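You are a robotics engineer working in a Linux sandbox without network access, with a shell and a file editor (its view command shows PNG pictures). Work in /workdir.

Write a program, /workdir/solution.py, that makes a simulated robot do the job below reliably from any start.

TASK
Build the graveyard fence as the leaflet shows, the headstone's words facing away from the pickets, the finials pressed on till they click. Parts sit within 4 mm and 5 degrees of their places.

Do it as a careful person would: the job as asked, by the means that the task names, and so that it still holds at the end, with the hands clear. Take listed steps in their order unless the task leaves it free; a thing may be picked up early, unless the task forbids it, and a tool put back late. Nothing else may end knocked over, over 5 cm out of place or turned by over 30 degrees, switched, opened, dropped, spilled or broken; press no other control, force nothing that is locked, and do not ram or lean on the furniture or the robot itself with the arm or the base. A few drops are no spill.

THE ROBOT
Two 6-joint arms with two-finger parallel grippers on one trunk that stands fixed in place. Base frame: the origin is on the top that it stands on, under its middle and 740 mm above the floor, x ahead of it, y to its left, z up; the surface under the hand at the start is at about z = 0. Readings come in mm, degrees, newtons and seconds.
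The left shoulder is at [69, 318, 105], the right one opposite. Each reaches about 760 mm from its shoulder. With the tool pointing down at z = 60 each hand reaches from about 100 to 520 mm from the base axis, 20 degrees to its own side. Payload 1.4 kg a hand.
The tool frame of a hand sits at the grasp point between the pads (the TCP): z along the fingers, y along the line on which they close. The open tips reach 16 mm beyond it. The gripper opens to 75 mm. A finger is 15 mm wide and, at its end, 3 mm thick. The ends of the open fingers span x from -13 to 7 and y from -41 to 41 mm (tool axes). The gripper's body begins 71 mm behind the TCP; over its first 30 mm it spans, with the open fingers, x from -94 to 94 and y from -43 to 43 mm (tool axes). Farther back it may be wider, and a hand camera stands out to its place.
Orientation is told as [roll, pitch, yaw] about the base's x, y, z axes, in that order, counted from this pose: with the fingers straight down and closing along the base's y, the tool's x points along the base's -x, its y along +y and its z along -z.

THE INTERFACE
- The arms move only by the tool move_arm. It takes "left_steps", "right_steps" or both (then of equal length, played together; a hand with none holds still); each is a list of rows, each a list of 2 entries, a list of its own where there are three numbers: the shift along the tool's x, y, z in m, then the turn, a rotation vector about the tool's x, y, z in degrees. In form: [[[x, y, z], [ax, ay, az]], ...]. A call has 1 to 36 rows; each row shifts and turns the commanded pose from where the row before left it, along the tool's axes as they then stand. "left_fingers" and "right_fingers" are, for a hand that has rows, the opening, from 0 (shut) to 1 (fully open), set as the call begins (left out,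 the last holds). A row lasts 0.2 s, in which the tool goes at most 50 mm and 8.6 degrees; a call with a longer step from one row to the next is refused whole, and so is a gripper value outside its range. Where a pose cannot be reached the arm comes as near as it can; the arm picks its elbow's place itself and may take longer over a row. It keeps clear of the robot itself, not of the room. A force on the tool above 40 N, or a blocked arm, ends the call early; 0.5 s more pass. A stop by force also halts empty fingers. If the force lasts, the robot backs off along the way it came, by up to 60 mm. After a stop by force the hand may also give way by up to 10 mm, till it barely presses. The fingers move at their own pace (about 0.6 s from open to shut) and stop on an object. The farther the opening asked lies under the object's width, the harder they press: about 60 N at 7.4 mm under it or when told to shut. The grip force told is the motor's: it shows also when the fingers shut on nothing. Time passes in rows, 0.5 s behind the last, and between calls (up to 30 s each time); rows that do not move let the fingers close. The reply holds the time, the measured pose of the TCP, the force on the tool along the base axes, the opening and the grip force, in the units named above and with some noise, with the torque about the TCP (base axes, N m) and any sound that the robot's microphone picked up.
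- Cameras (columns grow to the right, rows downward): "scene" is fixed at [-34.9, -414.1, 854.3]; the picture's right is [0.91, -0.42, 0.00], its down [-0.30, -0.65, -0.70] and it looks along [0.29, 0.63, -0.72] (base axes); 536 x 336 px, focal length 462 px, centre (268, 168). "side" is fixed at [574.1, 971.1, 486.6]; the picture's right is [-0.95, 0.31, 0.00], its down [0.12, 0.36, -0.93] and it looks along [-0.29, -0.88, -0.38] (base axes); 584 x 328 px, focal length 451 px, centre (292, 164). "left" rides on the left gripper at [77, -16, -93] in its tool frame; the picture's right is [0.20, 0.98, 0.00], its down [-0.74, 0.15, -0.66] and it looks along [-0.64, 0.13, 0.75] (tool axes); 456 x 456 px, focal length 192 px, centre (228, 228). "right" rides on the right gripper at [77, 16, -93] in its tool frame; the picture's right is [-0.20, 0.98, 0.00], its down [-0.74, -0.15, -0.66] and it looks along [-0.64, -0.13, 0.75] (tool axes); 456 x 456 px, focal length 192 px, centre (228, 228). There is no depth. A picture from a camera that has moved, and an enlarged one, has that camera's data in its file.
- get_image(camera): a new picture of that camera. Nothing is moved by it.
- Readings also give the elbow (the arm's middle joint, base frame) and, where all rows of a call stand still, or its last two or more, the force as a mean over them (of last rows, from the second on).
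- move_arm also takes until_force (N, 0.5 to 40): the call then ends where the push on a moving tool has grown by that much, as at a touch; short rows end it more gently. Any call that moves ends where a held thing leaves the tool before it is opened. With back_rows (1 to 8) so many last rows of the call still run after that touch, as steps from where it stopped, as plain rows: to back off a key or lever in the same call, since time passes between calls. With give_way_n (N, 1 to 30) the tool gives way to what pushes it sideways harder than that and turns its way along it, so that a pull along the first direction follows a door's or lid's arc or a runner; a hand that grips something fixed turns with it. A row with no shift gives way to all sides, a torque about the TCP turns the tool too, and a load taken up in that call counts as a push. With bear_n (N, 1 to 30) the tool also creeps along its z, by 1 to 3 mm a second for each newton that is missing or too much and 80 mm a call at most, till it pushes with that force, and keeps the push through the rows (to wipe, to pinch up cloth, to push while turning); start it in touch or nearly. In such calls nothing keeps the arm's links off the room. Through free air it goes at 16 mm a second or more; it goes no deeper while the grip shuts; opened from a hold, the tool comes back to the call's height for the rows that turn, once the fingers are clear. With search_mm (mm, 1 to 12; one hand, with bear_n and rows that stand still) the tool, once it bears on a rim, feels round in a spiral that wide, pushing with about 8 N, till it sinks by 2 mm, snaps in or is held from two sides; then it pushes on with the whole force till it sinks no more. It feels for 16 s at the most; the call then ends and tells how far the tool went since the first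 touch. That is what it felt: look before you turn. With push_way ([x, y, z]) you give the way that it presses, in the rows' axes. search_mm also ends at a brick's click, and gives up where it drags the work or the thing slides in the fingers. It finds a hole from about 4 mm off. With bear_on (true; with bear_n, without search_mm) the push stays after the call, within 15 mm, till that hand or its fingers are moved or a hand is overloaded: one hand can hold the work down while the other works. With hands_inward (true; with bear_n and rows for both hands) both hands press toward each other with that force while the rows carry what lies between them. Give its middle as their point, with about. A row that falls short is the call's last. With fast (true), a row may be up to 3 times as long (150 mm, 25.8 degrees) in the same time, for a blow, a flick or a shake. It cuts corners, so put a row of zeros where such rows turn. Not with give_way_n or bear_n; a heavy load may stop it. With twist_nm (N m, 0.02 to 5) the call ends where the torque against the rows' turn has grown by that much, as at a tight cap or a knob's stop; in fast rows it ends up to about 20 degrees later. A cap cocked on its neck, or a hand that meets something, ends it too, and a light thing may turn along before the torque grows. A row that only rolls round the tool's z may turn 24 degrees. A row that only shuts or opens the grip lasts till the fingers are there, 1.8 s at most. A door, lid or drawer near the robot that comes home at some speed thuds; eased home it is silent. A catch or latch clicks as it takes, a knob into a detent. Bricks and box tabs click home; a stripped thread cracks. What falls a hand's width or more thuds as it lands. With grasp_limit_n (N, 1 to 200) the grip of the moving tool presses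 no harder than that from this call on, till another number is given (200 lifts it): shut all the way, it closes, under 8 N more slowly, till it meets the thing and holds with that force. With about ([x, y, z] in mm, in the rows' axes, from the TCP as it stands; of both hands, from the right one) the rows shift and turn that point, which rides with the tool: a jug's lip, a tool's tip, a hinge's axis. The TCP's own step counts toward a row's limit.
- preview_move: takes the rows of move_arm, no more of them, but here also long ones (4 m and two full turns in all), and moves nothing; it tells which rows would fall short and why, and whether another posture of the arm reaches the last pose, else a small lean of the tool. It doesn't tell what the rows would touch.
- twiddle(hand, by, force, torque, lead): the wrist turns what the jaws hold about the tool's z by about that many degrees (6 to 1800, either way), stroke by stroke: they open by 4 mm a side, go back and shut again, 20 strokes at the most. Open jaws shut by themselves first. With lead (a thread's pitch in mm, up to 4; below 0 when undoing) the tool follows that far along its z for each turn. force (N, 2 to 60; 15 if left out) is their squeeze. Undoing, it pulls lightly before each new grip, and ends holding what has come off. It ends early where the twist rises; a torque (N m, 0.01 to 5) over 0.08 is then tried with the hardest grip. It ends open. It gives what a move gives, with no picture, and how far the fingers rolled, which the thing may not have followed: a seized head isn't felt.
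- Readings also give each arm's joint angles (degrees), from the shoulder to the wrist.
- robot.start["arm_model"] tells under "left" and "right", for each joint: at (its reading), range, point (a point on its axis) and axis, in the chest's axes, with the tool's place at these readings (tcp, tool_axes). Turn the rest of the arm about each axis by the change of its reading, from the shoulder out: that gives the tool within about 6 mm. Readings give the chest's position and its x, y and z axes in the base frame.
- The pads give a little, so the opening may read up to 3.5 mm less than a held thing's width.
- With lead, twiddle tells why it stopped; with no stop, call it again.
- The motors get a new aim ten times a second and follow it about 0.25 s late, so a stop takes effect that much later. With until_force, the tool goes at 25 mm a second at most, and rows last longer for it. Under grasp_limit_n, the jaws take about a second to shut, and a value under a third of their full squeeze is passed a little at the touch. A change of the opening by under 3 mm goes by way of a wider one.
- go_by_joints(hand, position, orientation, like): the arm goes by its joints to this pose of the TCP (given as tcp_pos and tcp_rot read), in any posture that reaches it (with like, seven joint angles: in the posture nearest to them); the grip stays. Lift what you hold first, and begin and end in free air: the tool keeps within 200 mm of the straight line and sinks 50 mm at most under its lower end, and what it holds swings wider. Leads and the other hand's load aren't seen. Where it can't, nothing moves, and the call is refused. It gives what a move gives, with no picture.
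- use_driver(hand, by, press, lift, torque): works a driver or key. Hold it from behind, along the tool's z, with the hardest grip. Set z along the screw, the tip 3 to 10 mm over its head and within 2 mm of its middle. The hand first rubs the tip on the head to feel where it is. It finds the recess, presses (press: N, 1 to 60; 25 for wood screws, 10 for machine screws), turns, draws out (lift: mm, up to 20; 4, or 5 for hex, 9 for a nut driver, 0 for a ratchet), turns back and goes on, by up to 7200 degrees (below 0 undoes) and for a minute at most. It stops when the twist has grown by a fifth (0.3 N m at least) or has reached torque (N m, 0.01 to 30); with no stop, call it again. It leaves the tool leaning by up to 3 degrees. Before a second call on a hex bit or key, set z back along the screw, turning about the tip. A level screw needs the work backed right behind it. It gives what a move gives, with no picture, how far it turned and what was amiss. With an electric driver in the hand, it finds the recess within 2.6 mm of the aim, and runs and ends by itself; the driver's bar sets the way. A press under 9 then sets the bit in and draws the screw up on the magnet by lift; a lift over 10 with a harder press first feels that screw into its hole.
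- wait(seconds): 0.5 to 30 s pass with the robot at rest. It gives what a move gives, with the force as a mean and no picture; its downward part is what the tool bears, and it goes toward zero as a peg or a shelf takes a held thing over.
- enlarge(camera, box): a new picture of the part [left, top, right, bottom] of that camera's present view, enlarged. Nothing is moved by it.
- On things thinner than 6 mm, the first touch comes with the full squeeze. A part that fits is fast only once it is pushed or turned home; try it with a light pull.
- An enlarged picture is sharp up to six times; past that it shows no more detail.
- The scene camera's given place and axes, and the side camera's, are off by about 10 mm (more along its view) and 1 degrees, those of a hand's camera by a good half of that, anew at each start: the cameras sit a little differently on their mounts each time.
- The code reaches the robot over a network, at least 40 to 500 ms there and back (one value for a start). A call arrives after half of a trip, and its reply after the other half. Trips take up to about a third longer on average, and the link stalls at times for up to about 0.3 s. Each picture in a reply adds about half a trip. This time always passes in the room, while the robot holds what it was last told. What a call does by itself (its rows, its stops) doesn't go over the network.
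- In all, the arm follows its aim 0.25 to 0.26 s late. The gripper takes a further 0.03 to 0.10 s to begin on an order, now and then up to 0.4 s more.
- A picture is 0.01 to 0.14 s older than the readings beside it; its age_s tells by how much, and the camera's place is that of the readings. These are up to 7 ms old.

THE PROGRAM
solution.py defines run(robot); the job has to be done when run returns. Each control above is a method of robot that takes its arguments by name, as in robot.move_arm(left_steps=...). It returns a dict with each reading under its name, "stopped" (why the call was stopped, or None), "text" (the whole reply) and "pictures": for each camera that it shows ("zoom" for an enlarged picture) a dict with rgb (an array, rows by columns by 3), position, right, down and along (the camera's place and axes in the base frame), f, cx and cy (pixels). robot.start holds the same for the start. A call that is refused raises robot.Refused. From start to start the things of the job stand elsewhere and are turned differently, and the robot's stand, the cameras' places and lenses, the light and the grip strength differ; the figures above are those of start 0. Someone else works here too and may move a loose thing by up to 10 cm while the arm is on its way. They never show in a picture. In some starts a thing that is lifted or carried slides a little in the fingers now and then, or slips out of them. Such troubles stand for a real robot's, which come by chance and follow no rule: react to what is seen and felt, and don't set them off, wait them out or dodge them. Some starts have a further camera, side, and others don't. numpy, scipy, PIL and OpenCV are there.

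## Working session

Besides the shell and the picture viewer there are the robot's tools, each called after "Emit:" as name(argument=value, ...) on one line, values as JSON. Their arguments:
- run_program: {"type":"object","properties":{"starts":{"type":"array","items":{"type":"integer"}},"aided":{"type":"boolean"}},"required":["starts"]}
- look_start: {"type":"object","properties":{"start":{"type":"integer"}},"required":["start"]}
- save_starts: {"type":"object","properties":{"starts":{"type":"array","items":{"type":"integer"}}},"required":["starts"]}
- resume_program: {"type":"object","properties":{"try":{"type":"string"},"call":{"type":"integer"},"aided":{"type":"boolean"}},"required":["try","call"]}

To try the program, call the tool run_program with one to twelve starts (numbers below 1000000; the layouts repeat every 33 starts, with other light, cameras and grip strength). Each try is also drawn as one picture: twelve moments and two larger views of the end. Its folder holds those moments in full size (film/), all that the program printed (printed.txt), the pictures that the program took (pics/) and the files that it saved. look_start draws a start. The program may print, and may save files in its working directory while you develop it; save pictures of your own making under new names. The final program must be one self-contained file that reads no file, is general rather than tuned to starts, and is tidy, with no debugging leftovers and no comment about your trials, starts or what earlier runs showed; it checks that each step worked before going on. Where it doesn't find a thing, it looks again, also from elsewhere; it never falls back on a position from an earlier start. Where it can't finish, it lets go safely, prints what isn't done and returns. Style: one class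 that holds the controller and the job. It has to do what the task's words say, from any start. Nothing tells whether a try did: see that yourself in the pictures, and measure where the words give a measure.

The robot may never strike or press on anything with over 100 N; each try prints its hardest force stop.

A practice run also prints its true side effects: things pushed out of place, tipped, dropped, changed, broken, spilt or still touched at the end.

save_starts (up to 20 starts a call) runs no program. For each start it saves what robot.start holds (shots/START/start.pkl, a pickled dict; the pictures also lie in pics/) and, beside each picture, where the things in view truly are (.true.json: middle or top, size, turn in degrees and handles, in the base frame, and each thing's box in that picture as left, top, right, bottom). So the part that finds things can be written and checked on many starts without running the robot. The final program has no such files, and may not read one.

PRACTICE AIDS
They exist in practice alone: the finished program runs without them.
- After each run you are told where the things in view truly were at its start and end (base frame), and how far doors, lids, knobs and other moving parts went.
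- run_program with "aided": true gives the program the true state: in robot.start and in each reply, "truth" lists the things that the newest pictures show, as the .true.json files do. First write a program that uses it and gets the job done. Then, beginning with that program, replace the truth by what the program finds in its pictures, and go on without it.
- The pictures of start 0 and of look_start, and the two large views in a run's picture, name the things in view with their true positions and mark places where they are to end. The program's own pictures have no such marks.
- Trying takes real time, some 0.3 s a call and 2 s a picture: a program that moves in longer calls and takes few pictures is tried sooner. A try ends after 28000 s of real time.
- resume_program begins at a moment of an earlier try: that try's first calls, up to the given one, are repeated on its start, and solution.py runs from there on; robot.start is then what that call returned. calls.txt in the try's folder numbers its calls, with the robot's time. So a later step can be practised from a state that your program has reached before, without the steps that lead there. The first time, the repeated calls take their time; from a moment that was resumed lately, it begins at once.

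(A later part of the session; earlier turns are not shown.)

View /workdir/v/overlay.png

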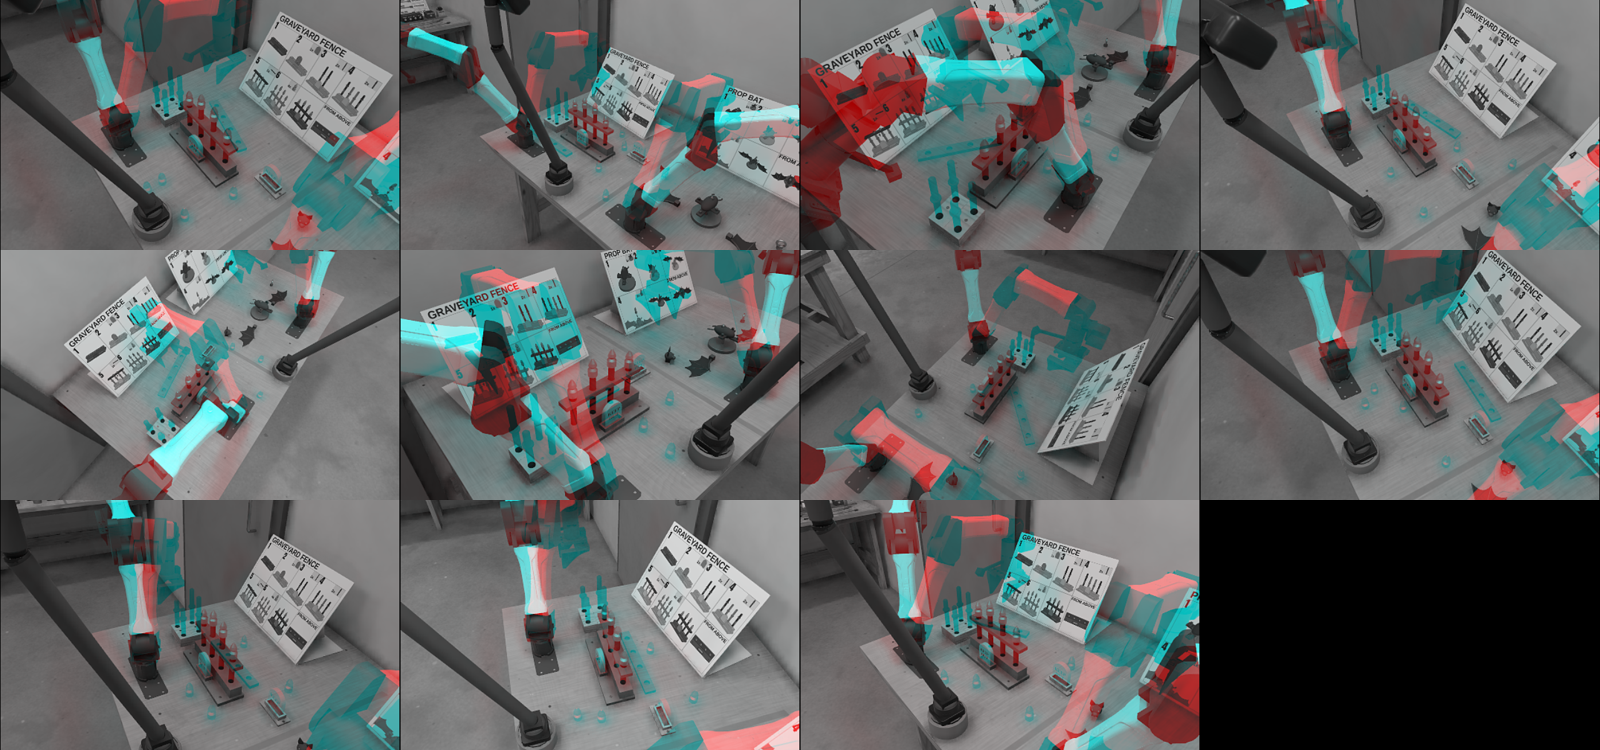

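View /workdir/runs/060_start743/film.png

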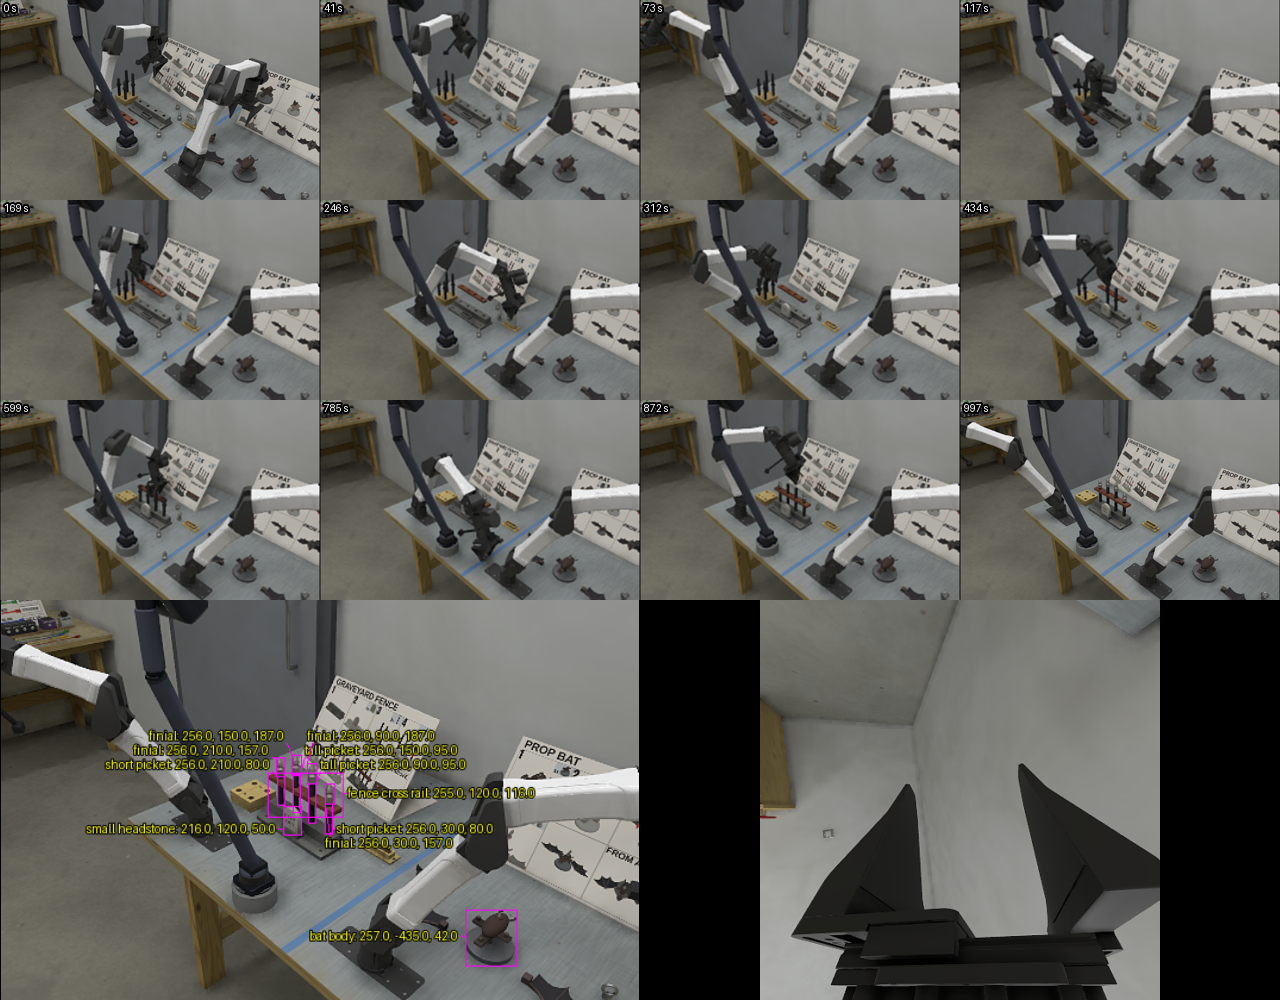

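```bash
cd /workdir && sed -n 1480,2034p solution.py
```

```text
                                            for a, b in zip(path, path[1:])])):
            return False
        self.glide(waypoints, opening=opening)
        return True

    def approaches(self, name, place, grip, rise, opening):
        """The ways straight down to a part at this place, held by this grip, best first. Each has
        a score, the part's turn about its own axis, and the readings from top to bottom. Less is
        asked once the part is in the hand."""
        found, scene = [], self.eye("scene")[:3, 3]
        slacks, least = ((2, 6, 12, 22), 0) if self.held else ((0, 2, 10, 18), 2)
        spins = turn(2, np.arange(0, 360, SYMMETRY[self.things[name]]))
        tools, tips = place @ spins @ grip, lattice([0], (-opening / 2, opening / 2), [15.5])
        usable = (tools[:, 2, 2] < 0.1) & (carry(tools, tips)[..., 2].min(1) > 0)
        for spin, tool in zip(spins[usable], tools[usable]):
            column = []
            for share, slack in zip((0, 0.35, 0.7, 1), slacks):
                joints = self.reach(shift(z=share * rise) @ tool, slack)
                if joints is None:
                    break
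                column.insert(0, joints)
            else:
                spare = np.minimum(joints - LOWEST, HIGHEST - joints)
                reached = self.frames(self.side, np.array(column))[6]
                leans = np.linalg.norm(untwist(inv(tool) @ reached)[:, 3:], axis=1)
                cost = ((25 - spare).clip(0).sum() / 6 + leans[0] / 3 + leans[1:] @ leans[1:] / 4
                        + abs(joints[4] - 90) / 20 + abs(joints[5]) / 60
                        - 3 * unit(scene - tool[:3, 3]) @ tool[:3, 2])
                found.append((cost, spin, column))
        if not found:
            return []
        joints = np.concatenate([column for _, _, column in found])
        rooms = self.room(joints, opening, (name, "strip"), 4).reshape(len(found), -1).min(1)
        found = [(min(room, 14) + min(room - 7, 0) - cost, spin, column)
                 for room, (cost, spin, column) in zip(rooms, found) if room > least]
        return best_first(found)

    # ------------------------------------------------------------ handling one part

    def look(self, around=None, doubtful=()):
        """Takes in a picture from the hand and, if points are given, close-ups of them."""
        pictures, held = [self.snap(self.side)], self.held
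        marks = self.orient(pictures[0], doubtful)
        if around is not None:
            pictures += [self.snap(camera, around, 14) for camera in self.fixed
                         if self.shows(camera, around)]
        if held:
            before = self.middle(held)
            self.loosen(held, IN_HAND)
        if held or doubtful or len(pictures) > 1:
            marks = self.absorb(pictures, doubtful=doubtful)
        for name, (share, count) in marks.items():
            standing = name not in ("base", held) and self.state[name][2, 3] < 2
            if (standing or name == "rail") and share < EXACT and count > 60:
                marks[name] = self.mend(pictures, name, share, count)
        if held in marks:
            share, count = marks[held] if marks[held][0] > 0.8 else self.follow_slip(pictures)
            if share < 0.45 and count > 60 or np.linalg.norm(self.middle(held) - before) > 25:
                raise RuntimeError(f"{held} has shifted in the hand")
        return marks

    def follow_slip(self, pictures):
        """Finds how the held part has slid between the pads. Tells how it fits there."""
        self.loosen(self.held, SLIPPED)
        steps = lattice(span(10, 1), [0], span(10, 1), [0], span(16, 1), [0])
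        seed = self.align(pictures, [self.held], self.tool() @ shift(z=5), steps)
        return self.absorb(pictures, [self.held], seed).get(self.held, (0, 0))

    def mend(self, pictures, name, share, count):
        """Looks whether a thing that fits poorly fits well a little way off or, as the rail may,
        some holes further along. Tells how it fits in the end."""
        state, doubt, place = dict(self.state), self.doubt.copy(), self.place(name)
        aside, unsure = (0, SLIPPED) if name == self.held else (30, ON_TABLE)
        steps = lattice(span(aside, 2), span(30, 2), [0], [0], [0], span(aside / 4, 2))
        near = state[name] @ inv(place) @ self.align(pictures, [name], place, steps)[name]
        for holes in (0, -1, 1, -2, 2) if name == "rail" else [0]:
            self.put(name, near @ shift(y=holes * PITCH), unsure)
            better, shown = self.fit(pictures, [name]).get(name, (0, 0))
            if (better > max(share + 0.12, 0.85) and better * shown > max(share, 0.6) * count
                    and not self.crowded(self.things[name], self.place(name), -3, (name, *HOUSED))):
                return better, shown
            self.state, self.doubt = dict(state), doubt.copy()
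        return share, count

    def reconsider(self):
        """After a miss, trusts less in what the earlier pictures have told."""
        for name in self.landmarks()[1:]:
            self.loosen(name, np.multiply(NUDGED, 2))
        for camera in (self.side, *self.fixed):
            self.mistrust(camera)
        self.calibrated.discard(self.side)

    def shows(self, camera, points):
        """Whether a camera has a useful view of these points."""
        large = {name: body for name, body in self.bodies().items() if body[0] not in GRIPS}
        return self.in_sight(self.lens[camera], points, large).mean() > 0.25

    def confirm(self, names, closely=False):
        """Checks that these parts are where they were, and forgets each that is not to be seen.
        As one view of several may be blocked, a part that any camera shows clearly is kept."""
        before = {name: self.middle(name) for name in names}
        for name in names:
            self.loosen(name, NUDGED)
        around = np.concatenate([self.skin(name) for name in names]) if closely else None
        for name, (share, count) in self.look(around, names).items():
            if name in names and share < PRESENT and count > 25:
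                self.forget(name)
                for camera in (self.side, *self.fixed) if closely else ():
                    if self.admit(self.lens[camera], name, self.state[name]):
                        break
        for name in names:
            if name not in self.things or np.linalg.norm(self.middle(name) - before[name]) > 15:
                raise RuntimeError(f"{name} is not where it was")

    def forget(self, name):
        self.last_seen[name] = self.middle(name)
        del self.things[name]
        self.held = None if self.held == name else self.held
        self.words_known &= name != "stone"

    def locate(self, name):
        """Finds a missing part: first near where it was seen last, then on the whole table."""
        if name not in self.things:
            self.park()
            near = self.around(self.last_seen[name], 180) if name in self.last_seen else ()
            if not (len(near) and self.track(name, near, 3) or self.track(name)):
                raise RuntimeError(f"{name} was not found")
        if name == "stone" and not self.words_known:
            self.read_words()

    def seat(self, name):
        """Where a part belongs."""
        owner, offset = self.seats[name]
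        return self.state[owner] @ offset

    def offset(self, name, seat):
        """How far a part is from a seat: sideways and upward at its foot, and by what angle."""
        off = inv(seat) @ self.place(name)
        spins = turn(2, np.arange(0, 360, SYMMETRY[self.things[name]]))
        angle = (np.degrees(np.arccos(min(off[2, 2], 1))) if len(spins) > 2
                 else np.linalg.norm(untwist(off @ spins)[:, 3:], axis=1).min())
        return np.hypot(*off[:2, 3]), off[2, 3], angle

    def in_place(self, name):
        """Whether a part sits in its seat. A finial must also have clicked or, as a click between
        two moves can go unheard, have taken the hardest push in three separate grips."""
        aside, above, angle = self.offset(name, self.seat(name))
        fast = name not in FINIALS or name in self.clicked or self.misses[name, "click"] >= 3
        return fast and aside < 3 and abs(above) < 2.2 and angle < 4

    def plans(self, name, seat, entry, takes=None):
        """The ways to take a part that also let it be set down at a seat, best first. Each has
        a score, a grip and the readings on the way down to the part. takes keeps the ways down
        from one call to the next."""
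        found, takes = [], {} if takes is None else takes
        for number, grip in enumerate(sorted(GRIPS[self.things[name]], key=lambda g: g["cost"])):
            if found and grip["cost"] > 23 - max(plan[0] for plan in found):
                break
            if number not in takes:
                takes[number] = self.approaches(name, self.state[name], grip["pose"] @ grip["cant"],
                                                RISE, grip["opening"])[:4]
            gives = takes[number] and self.approaches(name, seat, grip["pose"], entry + HOVER,
                                                      grip["width"] + RELEASE)
            if gives:
                found += [(score + gives[0][0] - grip["cost"], dict(grip, pose=spin @ grip["pose"]),
                           column) for score, spin, column in takes[number]]
        return best_first(found)

    def take(self, name, plans):
        """Grips a part, looking at it on the way down."""
        grip = next((grip for _, grip, column in plans[:60]
                     if self.travel(column, grip["opening"])), None)
        if grip is None:
            self.misses.update([(name, "reach"), (name, self.side)])
            raise RuntimeError(f"{name} can't be reached")
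        self.misses[name, "reach"] = 0

        def over(height):
            return shift(z=height) @ self.state[name] @ grip["pose"] @ grip["cant"]

        pads = lattice([0], (-15, 15), [8])
        self.confirm([name], True)
        self.slide(over(22))
        self.settle(self.must_reach(over(22)), pads, (grip["opening"] - grip["width"]) / 4)
        self.shake(self.must_reach(over(0)), 18, self.joints[self.side])
        self.confirm([name])
        self.settle(self.must_reach(over(0)), pads, 1.8)
        off = carry(inv(self.tool()) @ over(0), [0, 0, 0])
        self.play([self.command[self.side]] * 3, 0)
        self.held, self.grip = name, dict(grip, tries=0)
        self.put(name, shift(off[0], 0, off[2]) @ inv(grip["pose"]), (2, 0.4, 2, 1.5, 2, 1.5))
        self.check_grip()

    def gripping(self):
        return -4.5 < self.width[self.side] - self.grip["width"] < 3

    def check_grip(self):
        if not self.gripping():
            raise RuntimeError(f"{self.held} is not held well")

    def lift(self):
        """Works the held part loose, raises it and sees how it sits in the hand."""
        threaded = self.held == "rail" and self.middle("rail")[2] > 100
        self.shake(self.must_reach(shift(z=14) @ self.tool()), 6, self.joints[self.side])
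        self.slide(shift(z=(ENTRY["rail"] + HOVER if threaded else RISE) - 12) @ self.tool(), 16)
        self.check_grip()
        self.look(self.skin(self.held))

    def deliveries(self, seat, entry):
        """The ways down to a seat with the part as it now sits in the hand."""
        return self.approaches(self.held, seat, inv(self.state[self.held]), entry + HOVER,
                               self.grip["width"] + RELEASE)

    def bring(self, seat, entry):
        """Carries the held part to above a seat. Tells its turn about its own axis there."""
        for _, spin, column in self.deliveries(seat, entry)[:10]:
            if self.travel(column):
                self.check_grip()
                self.look()
                return spin
        raise RuntimeError(f"there is no way to set {self.held} down")

    def line_up(self, seat, height, within=2.0):
        """Holds the part's foot right over a seat; seat() tells where that is now thought to be."""
        name = self.held
        skin = SHAPES[self.things[name]]["skin"]
        foot = skin[(carry(seat(), skin)[:, 2] < seat()[2, 3] + 5) & (np.abs(skin[:, 1]) < 50)]
        for round_ in range(4):
            tool = shift(z=height) @ seat() @ inv(self.state[name])
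            joints, points = self.must_reach(tool), carry(self.state[name], foot)
            miss = self.miss(joints, points)
            if round_ and miss < within:
                return
            if miss > 8:
                self.shake(joints, 18, self.joints[self.side])
            self.settle(joints, points, 0.85 * within)
            self.check_grip()
            self.look(np.r_[self.skin(name), carry(seat(), foot) + [0, 0, height - 20]])

    def lower(self, seat, height, count):
        """Works the held part down toward this height over its seat. Tells how high it is left."""
        side, tool = self.side, shift(z=height) @ seat @ inv(self.state[self.held])
        self.shake(self.must_reach(tool), count, self.command[side] - self.trim[side])
        self.check_grip()
        return self.offset(self.held, seat)[1]

    def press(self, seat):
        """Pushes the held part straight down, harder each time, till it is home."""
        name, side = self.held, self.side
        joints = self.must_reach(seat @ inv(self.state[name]))
        frames = chain(side, joints)
        axes, points = joint_lines(side, frames)
        give = np.degrees(np.cross(axes, points - carry(frames[6], [0, 0, 8]))[:, 2] / STIFFNESS)
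        for force in (6, 10, 15, 20) if name in FINIALS else (5,):
            if name in self.clicked or name not in FINIALS and self.offset(name, seat)[1] < 1:
                return
            if not self.allowed([joints + give * (force + 2) / 1000]):
                return
            self.shake(joints + give * force / 1000, 10, self.command[side] - self.trim[side])
        self.misses[name, "click"] += 1

    def enter(self, name):
        """Brings the held part to its seat and starts it in. Each time that it lands on the rim,
        the aim moves on along a spiral and allows for how the part drifts as it comes down."""
        entry, probe, drift = ENTRY[self.things[name]], PROBE[self.things[name]], np.zeros(2)
        spin = self.bring(self.seat(name), entry)

        def seat():
            return self.seat(name) @ shift(*aim) @ spin

        for _ in range(6):
            count = self.misses[name, "rim"] % 12
            aim = turn(2, 137.5 * count)[:2, 0] * probe * np.sqrt(count) - drift
            self.line_up(seat, entry + 5, 1.2 if count else 2)
            if self.lower(seat(), entry - 11, 16) < entry - 5 and self.offset(name, seat())[0] < 6:
                return
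            self.misses[name, "rim"] += 1
            landed = (inv(self.seat(name)) @ self.place(name))[:2, 3]
            drift = (drift + np.clip(landed - aim, -1.5, 1.5)) / 2
            self.slide(shift(z=entry + 8 - self.offset(name, seat())[1]) @ self.tool())
            self.look()
        self.reconsider()
        raise RuntimeError(f"{name} does not go in")

    def push_home(self, name):
        """Takes a part that has been started in all the way down, and lets it go."""
        seat, spins = self.seat(name), turn(2, np.arange(0, 360, SYMMETRY[self.things[name]]))
        spins = turn(2, np.arange(360)) if len(spins) > 2 else spins
        seat = max(seat @ spins, key=lambda place: place[:3, 0] @ self.place(name)[:3, 0])
        if self.offset(name, seat)[1] > 36:
            self.lower(seat, 26, 20)
        if self.lower(seat, -4, 14) > 8:
            self.lower(seat, -4, 14)
        self.press(seat)
        self.let_go(ENTRY[self.things[name]] + HOVER)

    def let_go(self, rise=RISE):
        """Takes the push off, opens the fingers, lifts the hand and looks at the part."""
        name, side = self.held, self.side
        self.play(np.linspace(self.command[side], self.joints[side] + self.trim[side], 3)[1:])
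        place = self.place(name)
        self.play([self.command[side]] * 2, min(self.width[side] + RELEASE, 75))
        self.held = None
        self.put(name, place, (1.5, 1.5, 3, 1.5, 1.5, 1.5))
        self.slide(shift(z=max(rise, RISE)) @ self.tool(), 16)
        self.confirm([name], True)

    # ------------------------------------------------------------ parts that lie badly

    def foresee(self, name, place):
        """The score with which a part at this place can be fitted in its turn, if need be after
        it has been stood up."""
        kept = dict(self.state), self.side, self.held
        for other in list(self.seats)[:list(self.seats).index(name)]:
            self.state[other] = self.seat(other)
        self.state[name], self.side, self.held = place, "left", None
        scores = [plan[0] for plan in self.plans(name, self.seat(name), ENTRY[self.things[name]])]
        if not scores and place[2, 2] < 0.5:
            upright = shift(*place[:2, 3]) @ turn(2, bearing((place - FOOT["left"])[:, 3]))
            scores = [plan[0] - 25 for spin in (0, 180)
                      for plan in self.plans(name, upright @ turn(2, spin), 20)]
        self.state, self.side, self.held = kept
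        return max(scores, default=-np.inf)

    def free_places(self, name):
        """Poses in which a part can rest on the bare table beside the base, the nearest first.
        Lying down, it points away from the working arm."""
        kind, cells = self.things[name], self.around(self.state["base"][:3, 3], 230)[::3]
        foot = self.state["left", "foot"][:3, 3]
        cells = cells[np.linalg.norm(cells - foot, axis=1) > 210]
        for cell in sorted(cells, key=lambda cell: np.linalg.norm(cell - self.middle(name))):
            for rest, period in RESTS[kind]:
                for heading in self.random.permutation(span(90, 30))[:3 if period else 1]:
                    place = shift(*cell[:2]) @ turn(2, bearing(cell - foot) + heading) @ rest
                    if not self.crowded(kind, place, 32, (name,)):
                        yield from place @ turn(2, np.arange(0, SYMMETRY[kind], 180))

    def best_place(self, name, drop=0):
        """A score and a free place to which the hand can move a part, to be fitted from there."""
        options, takes, easy, ease = [], {}, 0, EASY[self.things[name]]
        for place in islice(self.free_places(name), 100):
            above = shift(z=drop) @ place
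            ways = self.deliveries(above, 20) if self.held else self.plans(name, above, 20, takes)
            if ways:
                lack = np.clip(ease - self.foresee(name, place), 0, 70)
                options.append((min(ways[0][0], ease) + ways[0][0] / 10 - lack, above))
                easy += lack == 0
            if easy == 2 or not (self.held or any(takes.values())):
                break
        return max(options, key=lambda option: option[0], default=(-np.inf, None))

    def set_down(self, place, depth=0):
        """Stands the held part on the table, or in a socket of this depth, and lets it go."""
        place = place @ self.bring(place, max(depth, 20))
        self.line_up(lambda: place, depth + 7)
        if self.lower(place, -2, 14 + depth // 2) > 12 and depth:
            raise RuntimeError(f"{self.held} does not go back into its socket")
        self.let_go()

    def relocate(self, name, least=-np.inf):
        """Moves a part to a free place, if a hand can do that with more than the least score."""
        kept, choice = (self.joints, self.side), None
        self.joints = dict(self.parking)
        for self.side, cost in (("left", 0), ("right", 10)):
            cost += 6 * self.misses[name, self.side]
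            if least < 18 - cost:
                score, place = self.best_place(name)
                if score - cost > least:
                    least, choice = score - cost, (self.side, place)
        self.joints, self.side = kept
        if choice:
            side, place = choice
            self.misses[name, side] += 1
            self.change_hand(side)
            self.take(name, self.plans(name, place, 20))
            self.lift()
            self.set_down(place)
            self.change_hand("left")
        return choice is not None

    def dislodge(self, name):
        """Moves a part that can't be fitted from where it lies, or else a loose one in its way."""
        self.inspect([name])
        beside = [other for other in self.undone() if other in self.things and other != name
                  and gap(self.skin(name)[None], *self.bodies()[other])[0] < 30]
        if not any(self.relocate(part) for part in [name] + beside):
            raise RuntimeError(f"no hand can get at {name}")

    def change_hand(self, side):
        if side != self.side:
            self.park()
            self.side = side
        if side not in self.calibrated:
            self.calibrate_arm()

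    def back_off(self):
        """After a mishap: brings the command back to where the arm is, and gets clear."""
        side, reply = self.side, self.reply
        if self.held and not self.gripping():
            self.forget(self.held)
        with suppress(self.robot.Refused):
            joints = solve_joints(side, inv(FOOT[side]) @ read_tool(reply, side))
            self.read(self.robot.go_by_joints(
                hand=side, position=reply[side + "_tcp_pos"], orientation=reply[side + "_tcp_rot"],
                like=reply[side + "_joint angles"]))
            self.command[side] = self.joints[side] if self.reply["stopped"] else joints
        with suppress(RuntimeError, self.robot.Refused):
            if not self.held and (reply[side + "_finger_force"] > 5 or self.width[side] < 5):
                self.play([self.command[side]] * 2, min(self.width[side] + RELEASE, 75))
            raised = self.must_reach(shift(z=40) @ self.tool())
            here, there = self.room(np.array([self.joints[side], raised]))
            if here < min(there + 2, TRAVEL_ROOM - 4):
                self.slide(shift(z=40) @ self.tool())

    # ------------------------------------------------------------ the job

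    def insist(self, step, *args):
        """Repeats a step till it tells that it is done, or the same mishap has come three times."""
        mishaps = Counter()
        for _ in range(12):
            try:
                if step(*args):
                    return True
            except (RuntimeError, self.robot.Refused) as mishap:
                self.back_off()
                mishaps[str(mishap)] += 1
                if mishaps[str(mishap)] == 1:
                    print(f"Setback: {mishap}")
                if mishaps[str(mishap)] == 3:
                    break
        return False

    def empty_hand(self):
        """Puts down what a failed attempt has left in the hand: a picket back in the block if it
        can go there, anything else on the table."""
        name = self.held
        for socket in self.sockets(self.things[name]) if name in PICKETS else ():
            if (self.held and not self.crowded(self.things[name], socket, 0, (name, "block"))
                    and self.deliveries(socket, SOCKET_DEPTH)):
                self.set_down(socket, SOCKET_DEPTH)
        for drop in (0, 20, 45):
            place = self.best_place(name, drop)[1] if self.held else None
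            if place is not None:
                self.set_down(place)
        if self.held:
            raise RuntimeError(f"there is no place to put {name} down")
        self.change_hand("left")
        return True

    def make_handy(self, name):
        """Moves a loose part in good time if it would be out of reach in its turn."""
        self.empty_hand()
        self.locate(name)
        score = self.foresee(name, self.state[name])
        if score < EASY[self.things[name]] - 7:
            self.relocate(name, score + 7)
        return True

    def fit_part(self, name):
        """One try at putting a part in its place. Tells whether it is there. A part that is still
        in the hand after two tries is put down and taken anew."""
        if self.held != name or self.side != "left" or self.grip["tries"] >= 2:
            self.empty_hand()
            self.locate(name)
            if self.in_place(name):
                return True
            plans = self.plans(name, self.seat(name), ENTRY[self.things[name]])
            if (not plans or self.misses[name, "reach"] >= 2) and not self.started(name):
                self.dislodge(name)
                return False
            self.take(name, plans)
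            if not self.started(name):
                self.lift()
        self.grip["tries"] += 1
        if not self.started(name):
            self.enter(name)
        self.push_home(name)
        if not self.in_place(name):
            self.reconsider()
            self.calibrate_arm()
            self.inspect([name])
        return self.in_place(name)

    def started(self, name):
        """Whether a part is already part of the way into its seat."""
        aside, above, angle = self.offset(name, self.seat(name))
        return aside < 5 and above < ENTRY[self.things[name]] - 5 and angle < 10

    def read_leaflet(self):
        """Gives each part its seat, in the leaflet's order: name -> (what it sits on, where)."""
        self.seats["stone"] = "base", shift(-40, 0, 12)
        base, foot = self.state["base"], FOOT["left"][:3, 3]
        for names, holes in ((PICKETS[:2], HOLES[1:3]), (PICKETS[2:], HOLES[::3])):
            names = sorted(names, key=lambda name: name in self.things
                           and np.linalg.norm(self.middle(name) - base[:3, 3]))
            holes = sorted(holes, key=lambda y: -np.linalg.norm(carry(base, [0, y, 0]) - foot))
            self.seats.update({name: ("base", shift(0, y, 12)) for name, y in zip(names, holes)})
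        pickets = list(self.seats)[1:]
        self.seats["rail"] = "base", shift(z=110)
        for name, picket in zip(FINIALS, pickets[2:] + pickets[:2]):
            top = SHAPES[picket.split()[0]]["high"][2]
            self.seats[name] = picket, shift(z=top - ENTRY["finial"])

    def inspect(self, names):
        """Looks at these parts from the hand, then with the arm out of the fixed cameras' way."""
        beside = [1.25 * self.skin(name)[::10] - 0.25 * self.middle(name) for name in names]
        for _ in self.hand_views(np.concatenate(beside), 1):
            self.confirm(names)
        self.park()
        self.confirm(names, True)

    def review(self):
        """Checks that the parts that were fitted are still there."""
        self.empty_hand()
        fitted = sorted(set(PARTS) - set(self.undone()))
        if fitted:
            self.inspect(fitted)
        return True

    def assemble(self, names):
        """Fits these parts in their order and looks the fence over. Tells whether all sit well.
        Only a finial may be passed over."""
        for name in names:
            if not self.insist(self.fit_part, name) and name not in FINIALS:
                break
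        self.insist(self.review)
        return not set(names) & set(self.undone())

    def undone(self):
        """The parts that are not in their places."""
        return [name for name in PARTS
                if not (name in self.seats and name in self.things and self.in_place(name))]

    def work(self):
        """Clears the loose parts out of tight corners, then builds the fence. The finials go on
        only when all that they lock in has been checked."""
        for name in FINIALS + ["rail"]:
            self.insist(self.make_handy, name)
        for stage in ([name for name in self.seats if name not in FINIALS], list(self.seats)):
            if not any(self.assemble(stage) for _ in range(3)):
                return

    def build(self):
        """Does the whole job, ends with the hands clear, and tells how it went."""
        if self.insist(self.survey):
            self.read_leaflet()
            self.work()
            self.insist(self.empty_hand)
        self.insist(self.park)
        undone = self.undone()
        print("Not done: " + ", ".join(undone) if undone else "The fence is built.")


def run(robot):
    FenceBuilder(robot).build()
```

View /workdir/runs/060_start733/film.png

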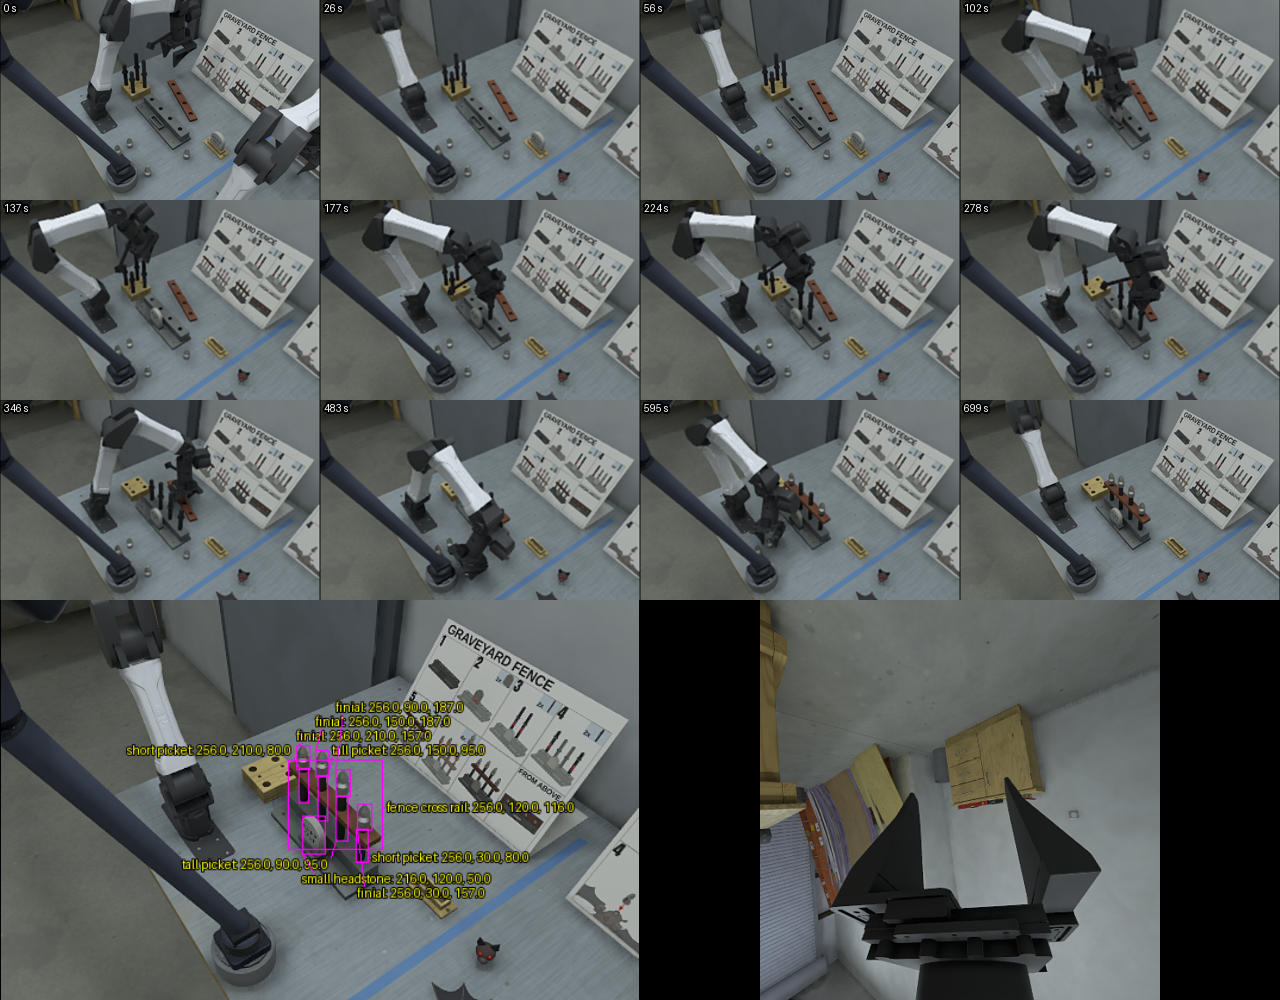

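```bash
cd /workdir && (ls runs | sed 's/.*start//'; ls shots) | sort -nu | awk '$1>=740' | tr '\n' ' '; cmp solution.py final_v7.py
```

```text
741 742 743 746 748 749 751 752 754 755 756 758 1001 2002 3003 4004 5005 60006 70007 80008 90009 100010 200011 300012 400013 500014 600015 700016 800017 900018 
```

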